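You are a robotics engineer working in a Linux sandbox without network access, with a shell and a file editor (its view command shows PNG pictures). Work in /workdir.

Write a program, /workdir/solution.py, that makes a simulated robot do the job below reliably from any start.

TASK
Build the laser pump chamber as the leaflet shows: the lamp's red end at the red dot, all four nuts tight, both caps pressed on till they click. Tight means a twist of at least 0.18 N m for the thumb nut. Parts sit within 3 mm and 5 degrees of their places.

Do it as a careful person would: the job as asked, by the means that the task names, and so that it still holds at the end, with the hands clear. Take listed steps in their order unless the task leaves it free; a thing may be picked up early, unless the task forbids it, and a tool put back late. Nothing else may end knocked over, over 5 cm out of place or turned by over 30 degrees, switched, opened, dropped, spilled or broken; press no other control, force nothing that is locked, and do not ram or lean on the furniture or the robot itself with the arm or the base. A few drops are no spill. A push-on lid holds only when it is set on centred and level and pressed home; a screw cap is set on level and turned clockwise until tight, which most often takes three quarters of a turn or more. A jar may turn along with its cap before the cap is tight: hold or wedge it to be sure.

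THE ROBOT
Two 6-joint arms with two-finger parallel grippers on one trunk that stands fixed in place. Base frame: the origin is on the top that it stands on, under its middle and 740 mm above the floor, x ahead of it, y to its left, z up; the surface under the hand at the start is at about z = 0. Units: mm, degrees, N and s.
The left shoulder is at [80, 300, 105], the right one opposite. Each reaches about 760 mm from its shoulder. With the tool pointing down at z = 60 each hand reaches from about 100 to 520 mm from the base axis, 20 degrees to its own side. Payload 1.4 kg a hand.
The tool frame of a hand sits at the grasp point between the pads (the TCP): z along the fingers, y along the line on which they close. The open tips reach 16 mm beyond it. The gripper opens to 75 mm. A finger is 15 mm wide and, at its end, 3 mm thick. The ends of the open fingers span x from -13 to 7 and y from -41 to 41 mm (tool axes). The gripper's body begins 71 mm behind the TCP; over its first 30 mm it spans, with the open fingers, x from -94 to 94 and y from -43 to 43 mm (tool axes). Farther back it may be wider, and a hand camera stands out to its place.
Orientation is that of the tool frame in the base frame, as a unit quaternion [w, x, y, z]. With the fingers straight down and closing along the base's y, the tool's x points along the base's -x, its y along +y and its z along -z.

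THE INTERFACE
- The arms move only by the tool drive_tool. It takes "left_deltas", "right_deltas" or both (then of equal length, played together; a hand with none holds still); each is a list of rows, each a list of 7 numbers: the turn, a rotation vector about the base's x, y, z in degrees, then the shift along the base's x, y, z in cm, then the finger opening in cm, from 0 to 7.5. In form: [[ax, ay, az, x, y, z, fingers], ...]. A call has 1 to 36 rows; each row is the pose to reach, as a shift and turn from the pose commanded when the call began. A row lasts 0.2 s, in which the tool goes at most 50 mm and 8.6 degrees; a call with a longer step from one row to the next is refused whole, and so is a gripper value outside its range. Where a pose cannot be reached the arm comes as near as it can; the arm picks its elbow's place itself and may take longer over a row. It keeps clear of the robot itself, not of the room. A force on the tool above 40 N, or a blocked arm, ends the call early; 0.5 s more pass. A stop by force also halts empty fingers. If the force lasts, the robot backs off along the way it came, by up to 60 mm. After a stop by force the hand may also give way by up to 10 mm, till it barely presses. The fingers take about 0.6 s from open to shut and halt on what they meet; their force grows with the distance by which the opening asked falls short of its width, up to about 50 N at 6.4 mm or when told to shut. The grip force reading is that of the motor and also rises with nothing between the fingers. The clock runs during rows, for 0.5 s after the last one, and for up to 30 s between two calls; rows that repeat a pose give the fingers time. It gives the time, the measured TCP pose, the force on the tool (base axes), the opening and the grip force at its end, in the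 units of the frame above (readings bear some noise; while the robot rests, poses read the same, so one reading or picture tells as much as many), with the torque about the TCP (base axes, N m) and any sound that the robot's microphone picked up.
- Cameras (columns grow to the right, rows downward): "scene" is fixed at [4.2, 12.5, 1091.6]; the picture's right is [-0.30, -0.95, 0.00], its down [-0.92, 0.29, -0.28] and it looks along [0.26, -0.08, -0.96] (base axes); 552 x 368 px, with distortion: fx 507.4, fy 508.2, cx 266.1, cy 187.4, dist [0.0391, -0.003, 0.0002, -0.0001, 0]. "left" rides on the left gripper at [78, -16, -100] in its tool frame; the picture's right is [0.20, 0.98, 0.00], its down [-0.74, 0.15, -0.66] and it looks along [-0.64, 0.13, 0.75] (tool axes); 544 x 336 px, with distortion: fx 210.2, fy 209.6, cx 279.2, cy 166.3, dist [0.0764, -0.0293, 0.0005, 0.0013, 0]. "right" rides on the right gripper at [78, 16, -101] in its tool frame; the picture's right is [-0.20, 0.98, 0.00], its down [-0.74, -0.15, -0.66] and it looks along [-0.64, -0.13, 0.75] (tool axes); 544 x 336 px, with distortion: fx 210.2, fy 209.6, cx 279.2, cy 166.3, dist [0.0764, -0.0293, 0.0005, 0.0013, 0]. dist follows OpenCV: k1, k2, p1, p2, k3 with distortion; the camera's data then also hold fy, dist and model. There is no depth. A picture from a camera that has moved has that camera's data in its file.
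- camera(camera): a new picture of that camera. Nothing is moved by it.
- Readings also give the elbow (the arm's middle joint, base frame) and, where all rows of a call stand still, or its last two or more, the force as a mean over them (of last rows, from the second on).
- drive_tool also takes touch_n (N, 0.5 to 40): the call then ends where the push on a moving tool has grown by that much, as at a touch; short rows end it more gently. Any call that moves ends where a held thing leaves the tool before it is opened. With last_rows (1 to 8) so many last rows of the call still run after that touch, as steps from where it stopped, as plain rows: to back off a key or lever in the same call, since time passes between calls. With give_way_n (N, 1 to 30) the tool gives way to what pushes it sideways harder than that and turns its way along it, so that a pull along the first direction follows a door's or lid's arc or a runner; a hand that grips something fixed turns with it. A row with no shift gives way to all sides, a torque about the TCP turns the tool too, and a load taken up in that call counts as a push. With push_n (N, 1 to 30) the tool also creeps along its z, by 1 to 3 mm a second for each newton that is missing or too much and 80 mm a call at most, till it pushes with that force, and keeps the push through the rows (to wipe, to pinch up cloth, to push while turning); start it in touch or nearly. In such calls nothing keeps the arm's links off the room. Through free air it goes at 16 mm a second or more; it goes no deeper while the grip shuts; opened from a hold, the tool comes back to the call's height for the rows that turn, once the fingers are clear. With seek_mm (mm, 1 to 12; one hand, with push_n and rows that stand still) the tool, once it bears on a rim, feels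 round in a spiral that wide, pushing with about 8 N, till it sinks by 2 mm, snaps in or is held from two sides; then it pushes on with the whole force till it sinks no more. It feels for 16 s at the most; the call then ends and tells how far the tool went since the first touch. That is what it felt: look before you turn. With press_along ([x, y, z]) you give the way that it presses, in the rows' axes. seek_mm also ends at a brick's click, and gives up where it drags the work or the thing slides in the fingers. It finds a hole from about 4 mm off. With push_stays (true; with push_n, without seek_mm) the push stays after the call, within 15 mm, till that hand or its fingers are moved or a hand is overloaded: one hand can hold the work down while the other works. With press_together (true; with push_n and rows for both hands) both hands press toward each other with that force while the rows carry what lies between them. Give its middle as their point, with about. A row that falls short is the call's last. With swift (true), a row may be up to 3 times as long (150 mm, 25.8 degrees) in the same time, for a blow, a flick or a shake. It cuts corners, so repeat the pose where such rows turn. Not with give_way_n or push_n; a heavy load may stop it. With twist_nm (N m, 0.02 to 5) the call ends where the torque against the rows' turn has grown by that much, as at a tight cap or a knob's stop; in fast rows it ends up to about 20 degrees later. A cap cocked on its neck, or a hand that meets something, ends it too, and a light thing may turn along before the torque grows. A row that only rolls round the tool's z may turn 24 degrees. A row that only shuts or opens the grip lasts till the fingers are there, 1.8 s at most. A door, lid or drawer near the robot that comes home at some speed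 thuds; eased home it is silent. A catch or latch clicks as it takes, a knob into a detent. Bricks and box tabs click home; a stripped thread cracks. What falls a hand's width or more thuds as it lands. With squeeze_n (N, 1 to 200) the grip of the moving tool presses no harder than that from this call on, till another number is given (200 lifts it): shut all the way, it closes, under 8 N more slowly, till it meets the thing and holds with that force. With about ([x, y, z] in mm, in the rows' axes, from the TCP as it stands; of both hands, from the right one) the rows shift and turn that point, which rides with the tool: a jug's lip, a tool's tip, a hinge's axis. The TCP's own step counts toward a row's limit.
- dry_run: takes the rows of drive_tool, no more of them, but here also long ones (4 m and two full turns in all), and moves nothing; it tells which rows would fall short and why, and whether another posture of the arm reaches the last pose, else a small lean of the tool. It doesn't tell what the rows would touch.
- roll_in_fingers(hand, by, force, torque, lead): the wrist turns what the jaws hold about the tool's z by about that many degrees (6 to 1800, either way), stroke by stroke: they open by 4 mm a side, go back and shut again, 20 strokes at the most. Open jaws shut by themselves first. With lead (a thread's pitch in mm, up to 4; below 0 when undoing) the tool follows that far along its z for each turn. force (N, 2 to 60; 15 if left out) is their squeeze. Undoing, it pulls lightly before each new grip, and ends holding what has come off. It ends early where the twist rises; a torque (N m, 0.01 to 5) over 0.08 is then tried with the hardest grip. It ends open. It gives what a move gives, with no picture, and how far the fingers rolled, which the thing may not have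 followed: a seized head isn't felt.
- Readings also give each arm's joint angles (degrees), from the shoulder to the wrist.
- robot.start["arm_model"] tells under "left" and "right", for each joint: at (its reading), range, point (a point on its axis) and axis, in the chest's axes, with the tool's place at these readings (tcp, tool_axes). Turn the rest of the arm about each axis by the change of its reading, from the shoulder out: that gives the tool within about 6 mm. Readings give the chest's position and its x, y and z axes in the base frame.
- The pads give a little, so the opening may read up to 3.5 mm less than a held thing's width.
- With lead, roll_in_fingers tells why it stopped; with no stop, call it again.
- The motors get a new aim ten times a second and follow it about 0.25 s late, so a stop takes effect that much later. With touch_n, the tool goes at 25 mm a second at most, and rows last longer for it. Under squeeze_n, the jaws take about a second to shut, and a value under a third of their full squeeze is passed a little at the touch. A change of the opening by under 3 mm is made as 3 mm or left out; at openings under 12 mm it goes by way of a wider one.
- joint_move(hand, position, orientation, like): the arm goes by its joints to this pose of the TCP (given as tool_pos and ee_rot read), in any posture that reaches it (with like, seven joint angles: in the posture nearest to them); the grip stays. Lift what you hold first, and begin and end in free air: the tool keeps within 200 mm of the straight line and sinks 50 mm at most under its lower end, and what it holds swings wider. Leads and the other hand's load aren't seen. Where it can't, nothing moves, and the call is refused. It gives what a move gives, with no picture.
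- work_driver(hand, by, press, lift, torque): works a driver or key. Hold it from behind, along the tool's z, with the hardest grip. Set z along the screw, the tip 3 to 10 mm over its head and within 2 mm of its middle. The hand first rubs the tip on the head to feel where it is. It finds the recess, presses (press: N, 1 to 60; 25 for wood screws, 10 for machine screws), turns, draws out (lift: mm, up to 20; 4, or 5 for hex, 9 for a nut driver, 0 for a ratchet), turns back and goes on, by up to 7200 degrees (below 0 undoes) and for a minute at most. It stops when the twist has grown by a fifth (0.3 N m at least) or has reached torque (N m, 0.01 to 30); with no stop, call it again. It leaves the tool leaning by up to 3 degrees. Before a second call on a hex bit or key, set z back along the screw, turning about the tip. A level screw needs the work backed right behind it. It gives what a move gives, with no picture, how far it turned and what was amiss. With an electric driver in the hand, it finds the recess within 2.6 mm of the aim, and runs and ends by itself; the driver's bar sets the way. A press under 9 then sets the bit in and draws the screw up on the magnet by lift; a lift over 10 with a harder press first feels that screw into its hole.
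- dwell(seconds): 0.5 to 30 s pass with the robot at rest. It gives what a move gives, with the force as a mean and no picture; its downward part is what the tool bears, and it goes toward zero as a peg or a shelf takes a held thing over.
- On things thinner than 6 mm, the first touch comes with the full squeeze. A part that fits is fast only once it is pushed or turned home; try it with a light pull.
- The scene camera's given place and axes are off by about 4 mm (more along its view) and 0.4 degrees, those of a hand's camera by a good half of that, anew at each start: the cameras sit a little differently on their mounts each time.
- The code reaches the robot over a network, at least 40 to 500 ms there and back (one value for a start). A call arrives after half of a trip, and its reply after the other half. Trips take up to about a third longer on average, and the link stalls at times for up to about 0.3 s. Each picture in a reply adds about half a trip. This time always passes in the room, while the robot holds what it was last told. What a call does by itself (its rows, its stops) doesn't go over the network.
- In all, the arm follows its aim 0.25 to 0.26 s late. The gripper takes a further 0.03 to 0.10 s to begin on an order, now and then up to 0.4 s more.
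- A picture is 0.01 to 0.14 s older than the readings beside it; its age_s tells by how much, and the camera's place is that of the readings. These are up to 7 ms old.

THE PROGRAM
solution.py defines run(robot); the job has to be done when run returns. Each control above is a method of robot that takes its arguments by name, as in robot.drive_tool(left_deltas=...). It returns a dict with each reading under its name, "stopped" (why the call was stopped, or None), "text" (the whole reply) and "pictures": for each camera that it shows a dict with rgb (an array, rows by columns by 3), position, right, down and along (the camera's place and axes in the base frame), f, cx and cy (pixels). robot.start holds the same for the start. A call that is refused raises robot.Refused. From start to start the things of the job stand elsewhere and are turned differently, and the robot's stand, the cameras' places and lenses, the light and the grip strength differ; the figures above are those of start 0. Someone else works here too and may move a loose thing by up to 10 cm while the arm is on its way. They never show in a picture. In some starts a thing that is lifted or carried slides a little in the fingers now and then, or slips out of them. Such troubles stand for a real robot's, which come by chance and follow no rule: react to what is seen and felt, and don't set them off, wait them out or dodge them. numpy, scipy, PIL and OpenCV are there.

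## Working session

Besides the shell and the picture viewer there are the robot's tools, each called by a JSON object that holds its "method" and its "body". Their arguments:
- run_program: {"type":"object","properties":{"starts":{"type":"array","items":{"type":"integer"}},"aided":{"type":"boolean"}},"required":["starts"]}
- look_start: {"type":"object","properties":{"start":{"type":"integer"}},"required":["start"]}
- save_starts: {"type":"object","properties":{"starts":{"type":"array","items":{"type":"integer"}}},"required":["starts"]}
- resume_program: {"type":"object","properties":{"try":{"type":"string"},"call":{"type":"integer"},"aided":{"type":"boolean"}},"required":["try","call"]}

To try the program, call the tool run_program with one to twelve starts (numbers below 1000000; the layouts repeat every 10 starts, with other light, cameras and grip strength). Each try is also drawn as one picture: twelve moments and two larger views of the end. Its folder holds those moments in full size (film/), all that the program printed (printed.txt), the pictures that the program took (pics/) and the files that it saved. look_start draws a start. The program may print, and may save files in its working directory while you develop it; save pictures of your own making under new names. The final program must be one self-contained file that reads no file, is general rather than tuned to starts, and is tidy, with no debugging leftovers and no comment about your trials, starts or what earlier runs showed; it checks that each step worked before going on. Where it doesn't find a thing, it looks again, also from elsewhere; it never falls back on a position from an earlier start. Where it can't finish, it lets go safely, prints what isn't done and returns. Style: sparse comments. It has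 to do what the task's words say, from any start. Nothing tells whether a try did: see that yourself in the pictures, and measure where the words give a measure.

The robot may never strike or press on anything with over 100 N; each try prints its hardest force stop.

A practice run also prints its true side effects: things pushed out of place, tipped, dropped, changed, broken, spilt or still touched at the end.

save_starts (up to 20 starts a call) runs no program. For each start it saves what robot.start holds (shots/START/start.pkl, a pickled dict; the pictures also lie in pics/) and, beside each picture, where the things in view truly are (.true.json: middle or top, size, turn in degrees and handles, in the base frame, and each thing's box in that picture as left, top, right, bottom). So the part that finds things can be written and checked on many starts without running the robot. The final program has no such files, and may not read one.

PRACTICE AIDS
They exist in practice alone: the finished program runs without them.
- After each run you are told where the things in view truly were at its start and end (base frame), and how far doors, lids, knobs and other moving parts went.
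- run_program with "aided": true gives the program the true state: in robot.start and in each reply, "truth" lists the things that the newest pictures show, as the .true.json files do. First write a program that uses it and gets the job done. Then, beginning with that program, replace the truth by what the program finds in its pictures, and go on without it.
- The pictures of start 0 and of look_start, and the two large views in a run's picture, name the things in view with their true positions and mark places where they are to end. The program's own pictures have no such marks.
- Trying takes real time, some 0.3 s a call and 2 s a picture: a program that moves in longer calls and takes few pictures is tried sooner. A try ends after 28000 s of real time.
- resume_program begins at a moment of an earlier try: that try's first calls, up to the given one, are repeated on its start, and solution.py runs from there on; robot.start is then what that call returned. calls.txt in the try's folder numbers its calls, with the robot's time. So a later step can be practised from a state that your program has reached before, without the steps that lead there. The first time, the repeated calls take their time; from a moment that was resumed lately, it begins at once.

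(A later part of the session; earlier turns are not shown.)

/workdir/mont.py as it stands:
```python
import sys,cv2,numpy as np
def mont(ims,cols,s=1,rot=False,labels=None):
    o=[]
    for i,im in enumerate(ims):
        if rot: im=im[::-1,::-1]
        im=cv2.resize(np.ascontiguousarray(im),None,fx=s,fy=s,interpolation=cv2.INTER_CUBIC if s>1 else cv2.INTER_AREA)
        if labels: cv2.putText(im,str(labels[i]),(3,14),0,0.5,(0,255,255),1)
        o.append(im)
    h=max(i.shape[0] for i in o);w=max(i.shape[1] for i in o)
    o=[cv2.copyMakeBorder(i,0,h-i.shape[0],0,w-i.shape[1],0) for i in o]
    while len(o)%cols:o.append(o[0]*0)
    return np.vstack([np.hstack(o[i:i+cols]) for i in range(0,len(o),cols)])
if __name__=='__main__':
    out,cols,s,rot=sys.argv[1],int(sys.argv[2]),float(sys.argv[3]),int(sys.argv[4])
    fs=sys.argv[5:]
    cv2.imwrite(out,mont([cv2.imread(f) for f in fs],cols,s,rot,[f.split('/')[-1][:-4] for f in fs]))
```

{"method": "run_program", "body": {"starts": [18]}}

```text
start 18: the program ran to its end; ended at 361 s after 199 calls; force stops 0; side effects: none; picture: runs/004_start18/film.png
truly, at the start (base frame, mm): tube saddle middle [206.0, -105.0, 12.0], turned -109.0 degrees; tube clamp middle [349.0, -267.0, 9.0], turned -113.0 degrees; tube saddle middle [235.0, -182.0, 12.0], turned -101.0 degrees; tube clamp middle [335.0, -345.0, 9.0], turned -122.0 degrees; flat reflector middle [449.0, 198.0, 7.0], turned 28.0 degrees; arched reflector middle [461.0, 327.0, 15.0], turned 5.0 degrees; laser rod middle [339.0, 270.0, 20.0], turned -104.0 degrees; arc lamp middle [292.0, 281.0, 20.0], turned -104.0 degrees; chamber cover middle [471.0, -267.0, 13.0], turned -90.0 degrees; thumb nut middle [496.0, 6.0, 8.0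], turned -105.0 degrees; thumb nut middle [437.0, -11.0, 8.0], turned -92.0 degrees; thumb nut middle [468.0, -58.0, 8.0], turned -82.0 degrees; thumb nut middle [353.0, -170.0, 8.0], turned -58.0 degrees; blue port cap middle [434.0, 41.0, 11.0], turned -105.0 degrees; orange port cap middle [442.0, 112.0, 11.0], turned -99.0 degrees; tube rest middle [316.0, 275.0, 10.0], turned -104.0 degrees
truly, at the end (base frame, mm): tube saddle middle [206.0, -105.0, 12.0], turned -109.0 degrees; tube clamp middle [271.0, -259.0, 9.0], turned -113.0 degrees; tube saddle middle [235.0, -182.0, 12.0], turned -101.0 degrees; tube clamp middle [335.0, -345.0, 9.0], turned -122.0 degrees; flat reflector middle [449.0, 198.0, 7.0], turned 28.0 degrees; arched reflector middle [461.0, 327.0, 15.0], turned 5.0 degrees; laser rod middle [339.0, 270.0, 20.0], turned -104.0 degrees; arc lamp middle [292.0, 281.0, 20.0], turned -104.0 degrees; chamber cover middle [471.0, -267.0, 13.0], turned -90.0 degrees; thumb nut middle [496.0, 6.0, 8.0], turned -105.0 degrees; thumb nut middle [437.0, -11.0, 8.0], turned -92.0 degrees; thumb nut middle [468.0, -58.0, 8.0], turned -82.0 degrees; thumb nut middle [353.0, -170.0, 8.0], turned -58.0 degrees; blue port cap middle [434.0, 41.0, 11.0], turned -105.0 degrees; orange port cap middle [442.0, 112.0, 11.0], turned -99.0 degrees; tube rest middle [316.0, 275.0, 10.0], turned -104.0 degrees
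 [441.8 204.5  70. ] err [-0.6 -1.2  2.8] [0.4 0.4 0.6] None [0.1, -0.1, -0.1] []
left go [465.3 331.9  90. ] err [-0.4  1.  -3.5] [-0.4  0.3 -0.2] None [-0.9, 0.5, -0.4] []
left go [473.3 322.4  70. ] err [ 1.  -2.5  2.3] [-0.4 -0.5 -0.5] None [3.0, 0.6, 1.1] []
left go [463.4 339.9  70. ] err [-1.9  2.5 -1.6] [-0.3  0.5  1. ] None [0.7, 0.1, 0.9] []
left go [466.1 335.2  70. ] err [ 0.7  0.  -0.1] [-0.7  0.  -0.8] None [-1.2, -1.5, 1.2] []
left go [453.8 333.5  70. ] err [ 0.9 -0.6  2.6] [ 0.4 -0.1  0.6] None [0.5, 0.5, -0.3] []
left go [429.4 114.9 120. ] err [-0.8 -1.9 -2.8] [-0.5  0.7  0.1] None [-0.9, 1.3, -1.7] []
left go [439.4 121.7 100. ] err [1.2 2.1 2.1] [-0.3 -0.2 -0.4] None [1.7, -0.1, 0.1] []
left go [436.8 160.9 100. ] err [-2.4  1.2 -0.7] [-0.3  0.1 -0. ] None [0.9, -0.3, 0.3] []
left go [392.9 115.4 100. ] err [ 2.1 -1.9 -0.4] [0.4 0.7 0.4] None [-1.1, 2.3, -1.4] []
left go [420. 200. 130.] err [-0.3  1.2 -0.7] [-0.3  0.2 -0.3] None [-1.8, -0.2, -0.5] []
left go [570. 130. 230.] err [ 1.5 -2.5 -1.3] [ 0.2 -0.4 -0.3] None [-2.6, 0.7, -0.7] []
left go [560.  50. 230.] err [-1.6  0.9  1.7] [-0.   0.1  0.6] None [-3.0, 1.1, -1.0] []
left go [530. 130. 170.] err [-0.6  2.4  3.4] [-0.4 -0.6 -0.5] None [0.3, -0.9, -0.4] []
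left go [380. 300. 120.] err [-2.8  0.6 -3.3] [ 0.2  1.5 -0.1] None [-0.7, 0.6, 0.5] []
right go [335. -54. 110.] err [-0.2  2.8  0.8] [-0.1 -0.1 -0.3] None [-2.3, -1.7, -1.1] []
(1, 0, 0) [1.1 0.6 0.4] [-0.6, -1.8, -1.4]
(1, 0, 0) [ 0.9  0.8 -0.2] [-1.4, -1.0, -0.2]
(1, 0, 0) [ 0.7  0.  -0.5] [-0.4, -0.8, -0.5]
(1, 0, 0) [ 0.7  0.1 -0.2] [-1.3, -1.9, -1.1]
(-1, 0, 0) [-0.5  0.5  0.4] [0.3, 0.7, -0.2]
(-1, 0, 0) [-0.3  0.3  0. ] [-0.8, -1.0, 0.0]
(-1, 0, 0) [-0.2  0.  -0.2] [1.0, 0.4, 0.5]
(-1, 0, 0) [-2.1 -1.  -2.1] [2.0, 1.1, 0.6]
(0, 1, 0) [-0.2  0.1  0. ] [0.9, -0.6, -0.3]
(0, 1, 0) [0.2 0.6 0.6] [-1.1, -1.2, -0.3]
(0, 1, 0) [-0.4  1.1  0.3] [-0.4, -0.8, 0.0]
(0, 1, 0) [0.1 0.9 0.9] [-1.0, -1.2, -0.3]
(0, -1, 0) [0.1 0.1 0.1] [1.4, 0.8, 0.2]
(0, -1, 0) [-0.3 -0.8 -0.7] [0.6, 1.9, 1.0]
(0, -1, 0) [-0.4 -0.5 -0.7] [1.4, 1.3, 0.4]
(0, -1, 0) [-0.5 -1.3 -0.3] [1.3, 0.5, -0.5]
(0, 0, 1) [ 0.1 -0.3  0. ] [0.9, 0.4, 0.6]
(0, 0, 1) [-0.4  0.4  0.4] [-0.9, -1.7, -1.9]
(0, 0, 1) [0.8 0.1 0.5] [-0.9, -0.7, -1.2]
(0, 0, 1) [-0.3  0.   1.8] [0.5, -0.2, -0.3]
(0, 0, -1) [-0.1  0.   0.1] [-1.6, 0.1, -0.1]
(0, 0, -1) [ 0.1  0.3 -0.1] [0.0, -0.5, -0.4]
(0, 0, -1) [ 0.4 -0.2 -0.4] [0.6, 1.1, 1.0]
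(0, 0, -1) [ 0.3  0.4 -0.3] [0.6, 1.1, 1.6]
```

```bash
cd /workdir; python3 -c "
import pickle,cv2
from mont import mont
log=pickle.load(open('runs/004_start18/log.pkl','rb'))
print([(i,l[0],l[1][0]) for i,l in enumerate(log)])
def M(tags,out,cols,s):
    I=[i for i,l in enumerate(log) if l[0] in tags]
    cv2.imwrite(out,mont([log[i][3]['rgb'][...,::-1] for i in I],cols,s,True,I))
M(['leaf'],'v/a.png',2,1.5)
M(['rest','flat','arch'],'v/b.png',3,1)
"; grep unreach runs/004_start18/printed.txt
```

```text
[(0, 'start', 'r'), (1, 'base', 'r'), (2, 'base', 'r'), (3, 'base', 'r'), (4, 'base', 'r'), (5, 'base', 'r'), (6, 'base', 'r'), (7, 'base', 'r'), (8, 'base', 'r'), (9, 'base', 'r'), (10, 'base', 'r'), (11, 'base', 'r'), (12, 'base', 'r'), (13, 'base', 'r'), (14, 'start', 'r'), (15, 'saddle', 'r'), (16, 'saddle', 'r'), (17, 'saddle', 'r'), (18, 'saddle', 'r'), (19, 'saddle', 'r'), (20, 'clamp', 'r'), (21, 'clamp', 'r'), (22, 'clamp', 'r'), (23, 'clamp', 'r'), (24, 'clamp', 'r'), (25, 'cover', 'r'), (26, 'cover', 'r'), (27, 'cover', 'r'), (28, 'cover', 'r'), (29, 'nut', 'r'), (30, 'nut', 'r'), (31, 'nut', 'r'), (32, 'nut', 'r'), (33, 'nut', 'r'), (34, 'start', 'r'), (35, 'leaf', 'r'), (36, 'leaf', 'r'), (37, 'leaf', 'r'), (38, 'start', 'r'), (39, 'gap', 'r'), (40, 'gap', 'r'), (41, 'gap', 'r'), (42, 'gap', 'r'), (43, 'start', 'l'), (44, 'base', 'l'), (45, 'base', 'l'), (46, 'base', 'l'), (47, 'base', 'l'), (48, 'base', 'l'), (49, 'base', 'l'), (50, 'base', 'l'), (51, 'base', 'l'), (52, 'base', 'l'), (53, 'base', 'l'), (54, 'base', 'l'), (55, 'base', 'l'), (56, 'base', 'l'), (57, 'start', 'l'), (58, 'rest', 'l'), (59, 'rest', 'l'), (60, 'rest', 'l'), (61, 'rest', 'l'), (62, 'rest', 'l'), (63, 'flat', 'l'), (64, 'flat', 'l'), (65, 'flat', 'l'), (66, 'flat', 'l'), (67, 'flat',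 'l'), (68, 'arch', 'l'), (69, 'arch', 'l'), (70, 'arch', 'l'), (71, 'arch', 'l'), (72, 'arch', 'l'), (73, 'cap', 'l'), (74, 'cap', 'l'), (75, 'cap', 'l'), (76, 'cap', 'l'), (77, 'start', 'l'), (78, 'leaf', 'l'), (79, 'leaf', 'l'), (80, 'leaf', 'l'), (81, 'start', 'l'), (82, 'gap', 'l'), (83, 'gap', 'l'), (84, 'gap', 'l'), (85, 'gap', 'l')]
unreachable [ 487.56382979 -271.82978723   90.        ]
```

View /workdir/v/a.png

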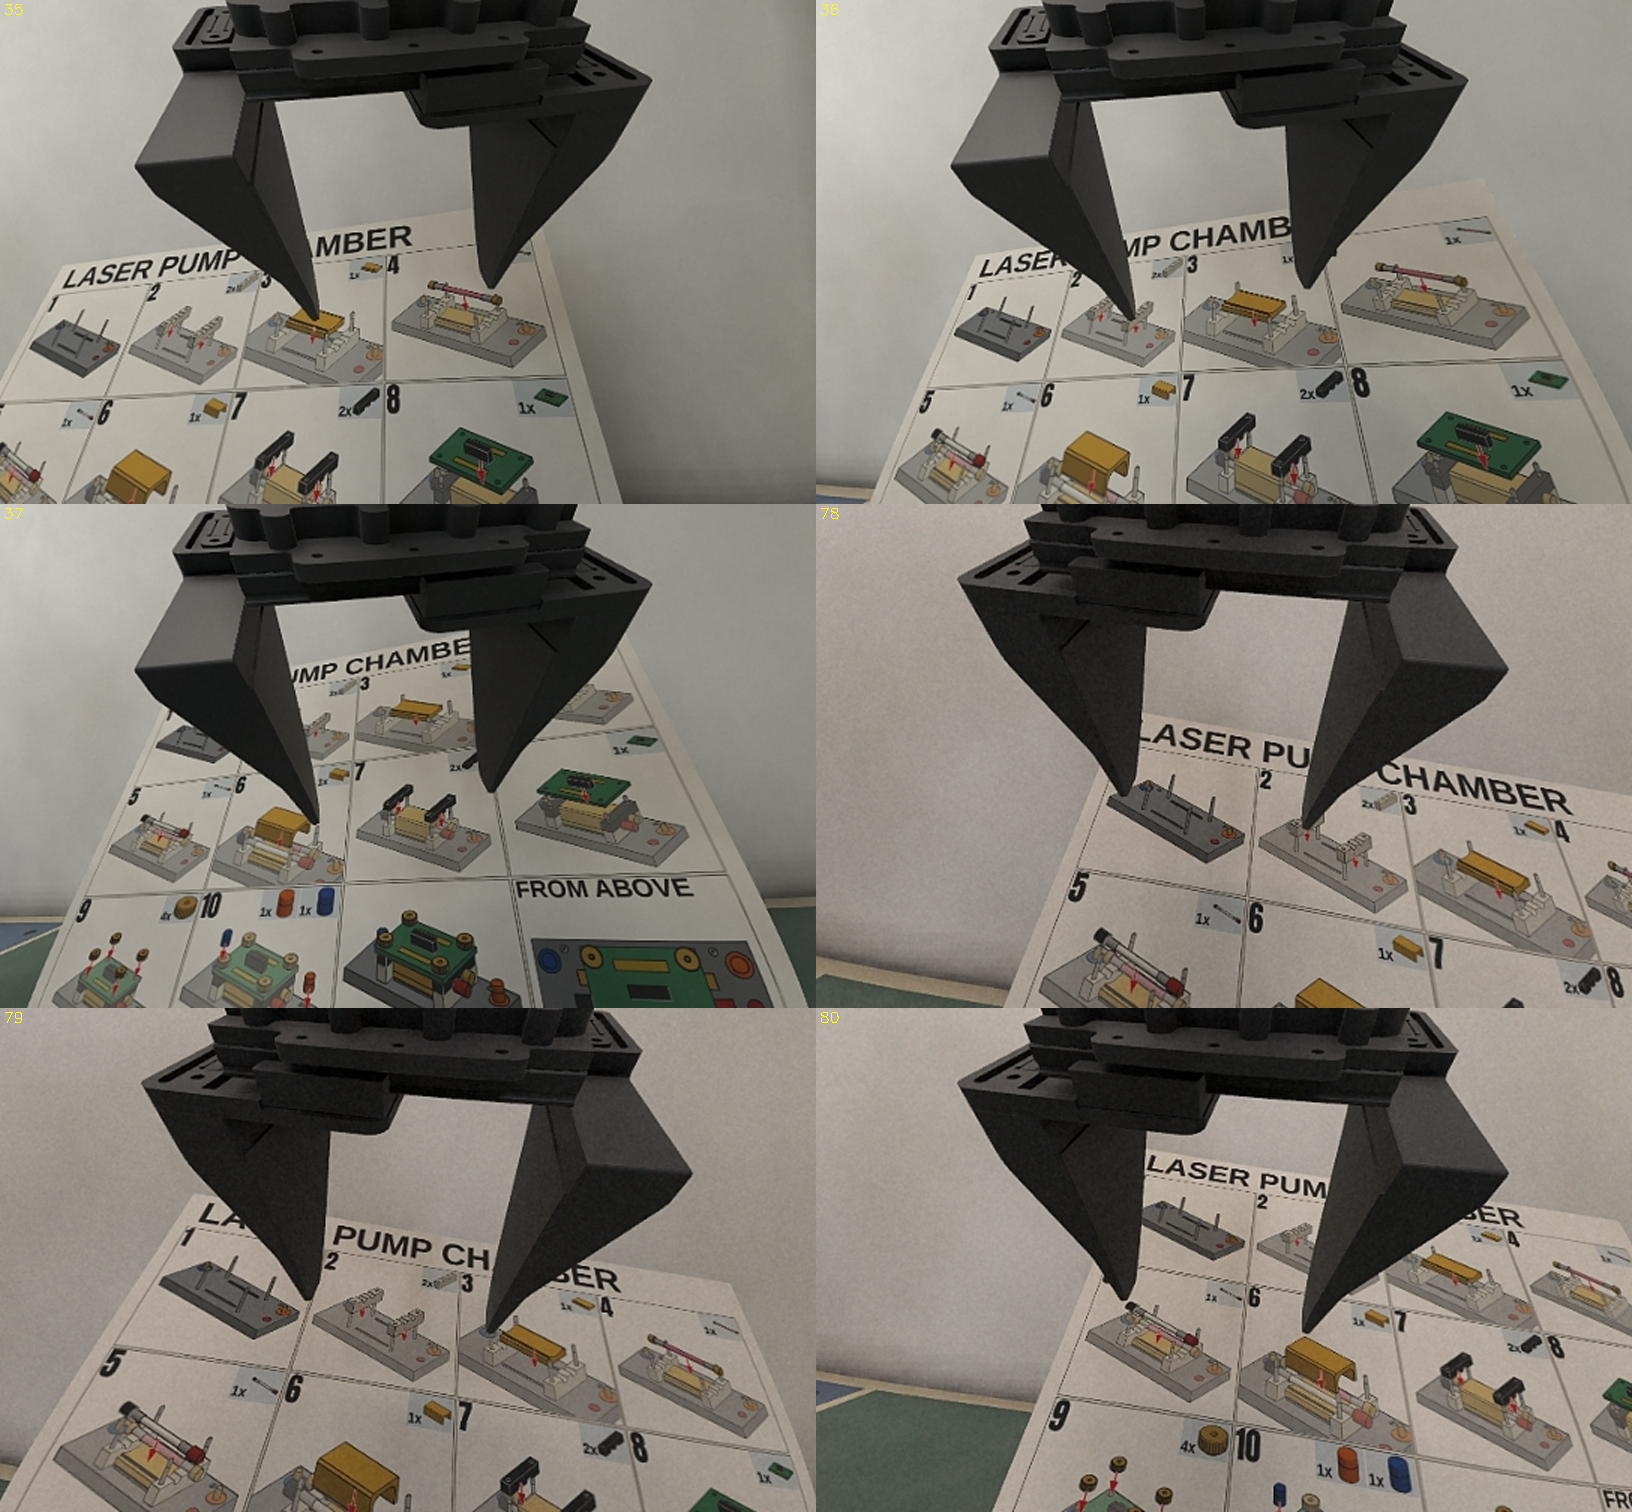

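View /workdir/v/b.png

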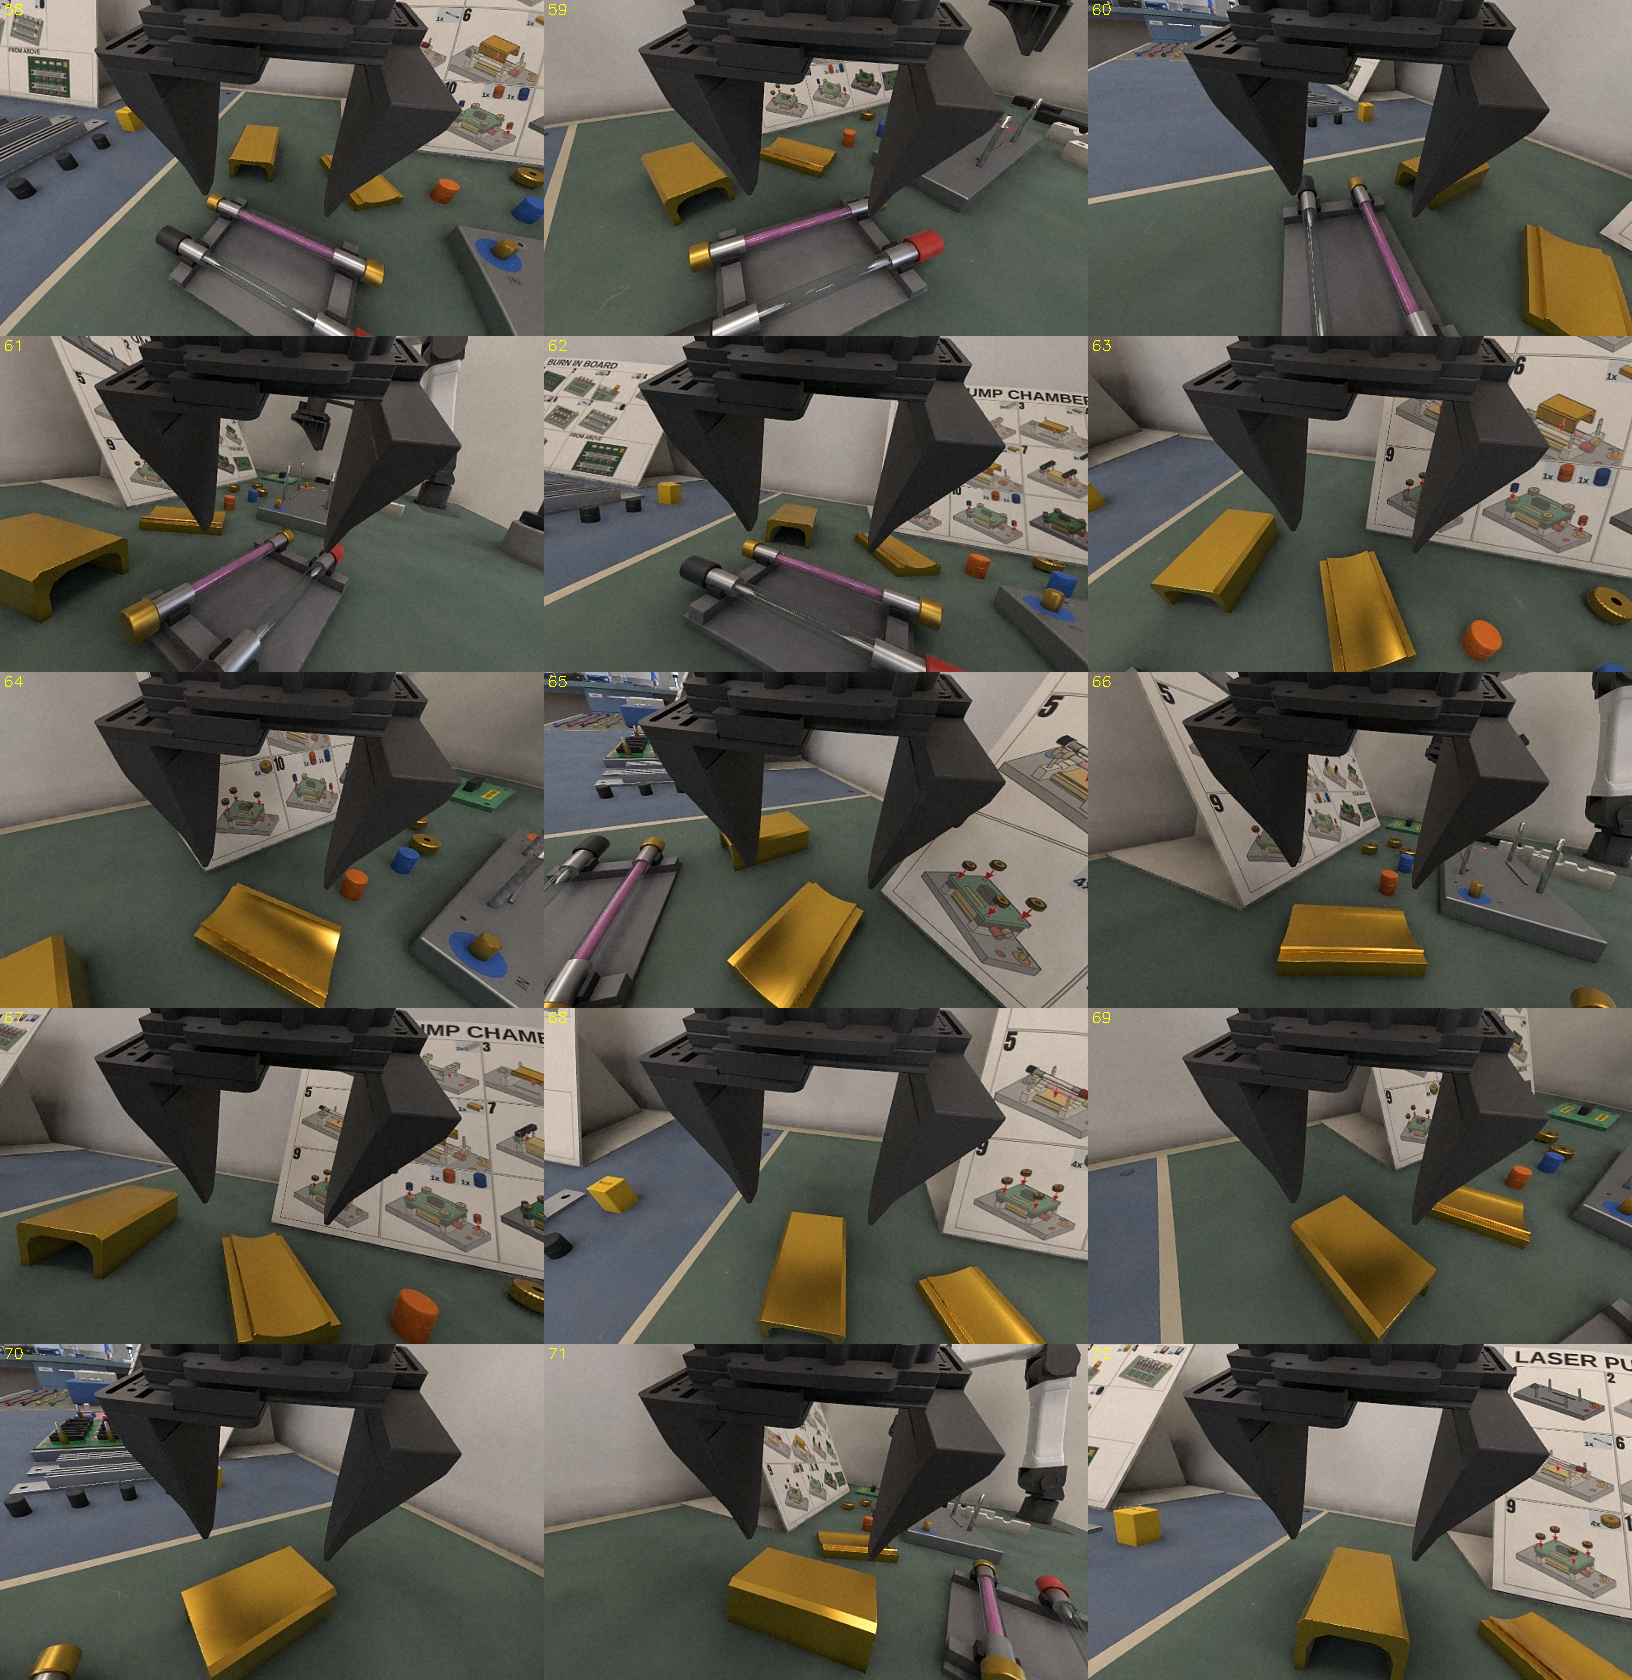

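```bash
cd /workdir; python3 -c "
import pickle,cv2
from mont import mont
log=pickle.load(open('runs/004_start18/log.pkl','rb'))
def M(I,out,cols,s):
    cv2.imwrite(out,mont([log[i][3]['rgb'][...,::-1] for i in I],cols,s,True,I))
M([1,2,4,6,7,8,10,11,12,16,17,18,22,24,26,28,32,33],'v/a.png',3,1)
"
```

```text
(no output)
```

View /workdir/v/a.png

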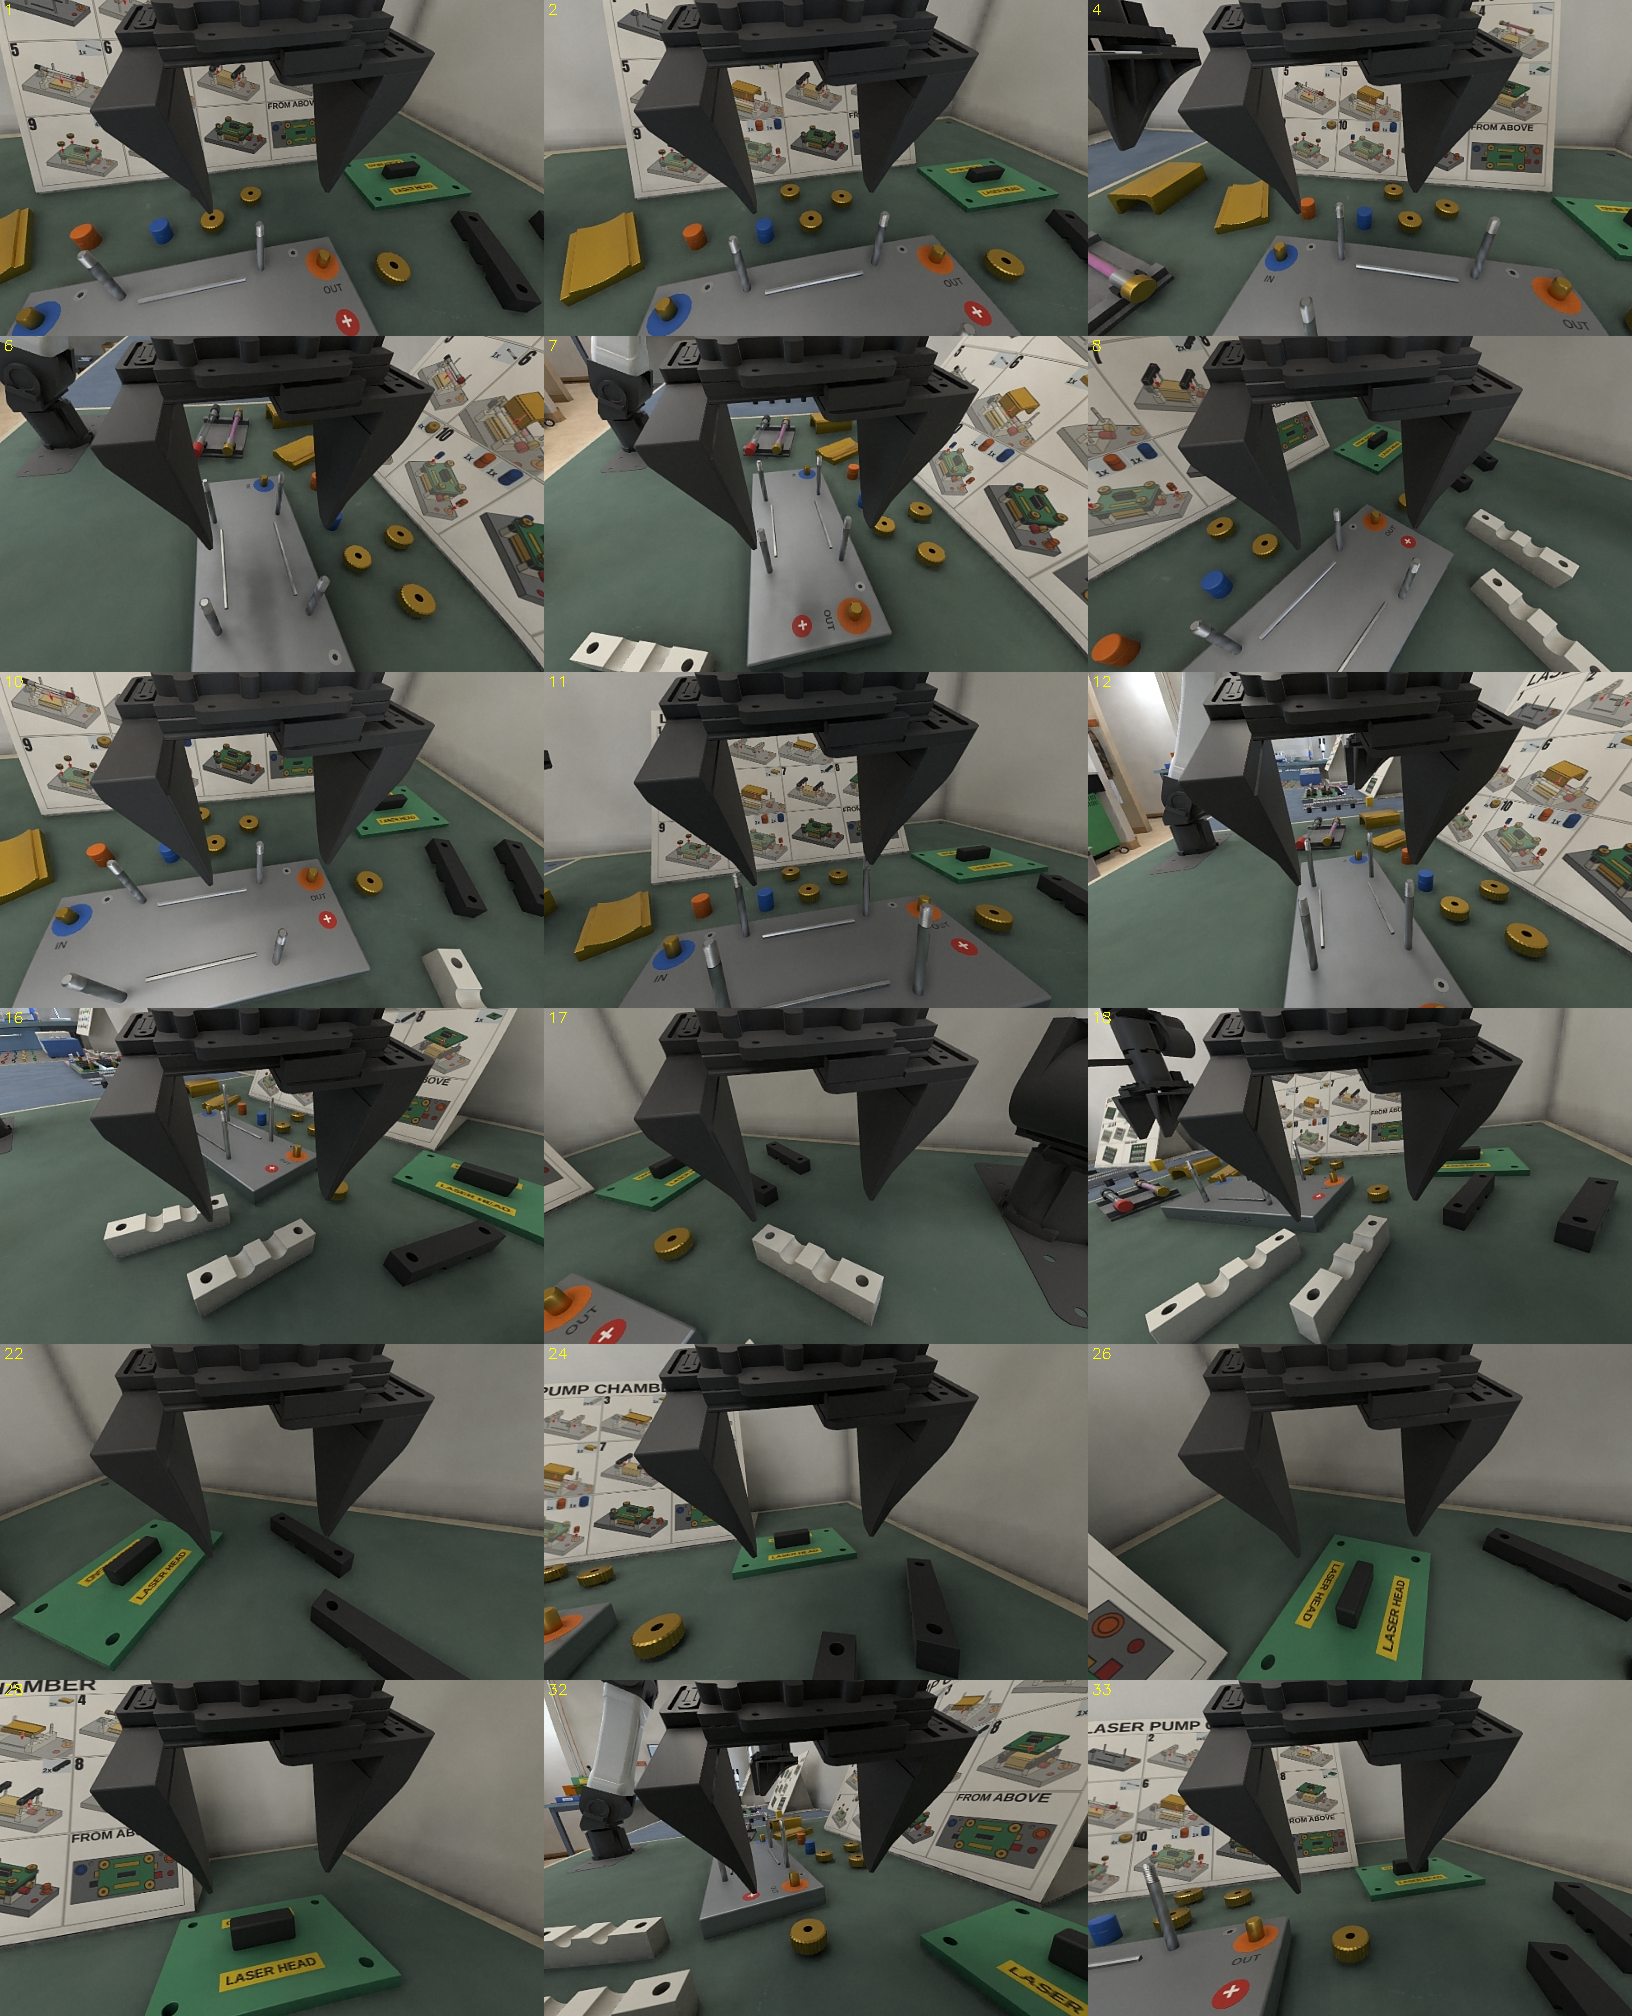

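```bash
cd /workdir; python3 -c "
import pickle,cv2,numpy as np
from mont import mont
log=pickle.load(open('runs/004_start18/log.pkl','rb'))
def g(i): return (255*(log[i][3]['rgb'][...,::-1]/255.)**.6).astype(np.uint8)
I=[38,39,40,42,82,85]
print([log[i][2][log[i][1]+'_finger_gap'] for i in I+[41,83,84]])
cv2.imwrite('v/a.png',mont([g(i)[100:,90:470] for i in I],2,2.1,False,I))
"
```

```text
[74.9, 50.0, 24.8, 0.0, 50.0, 0.0, 10.1, 24.8, 10.1]
```

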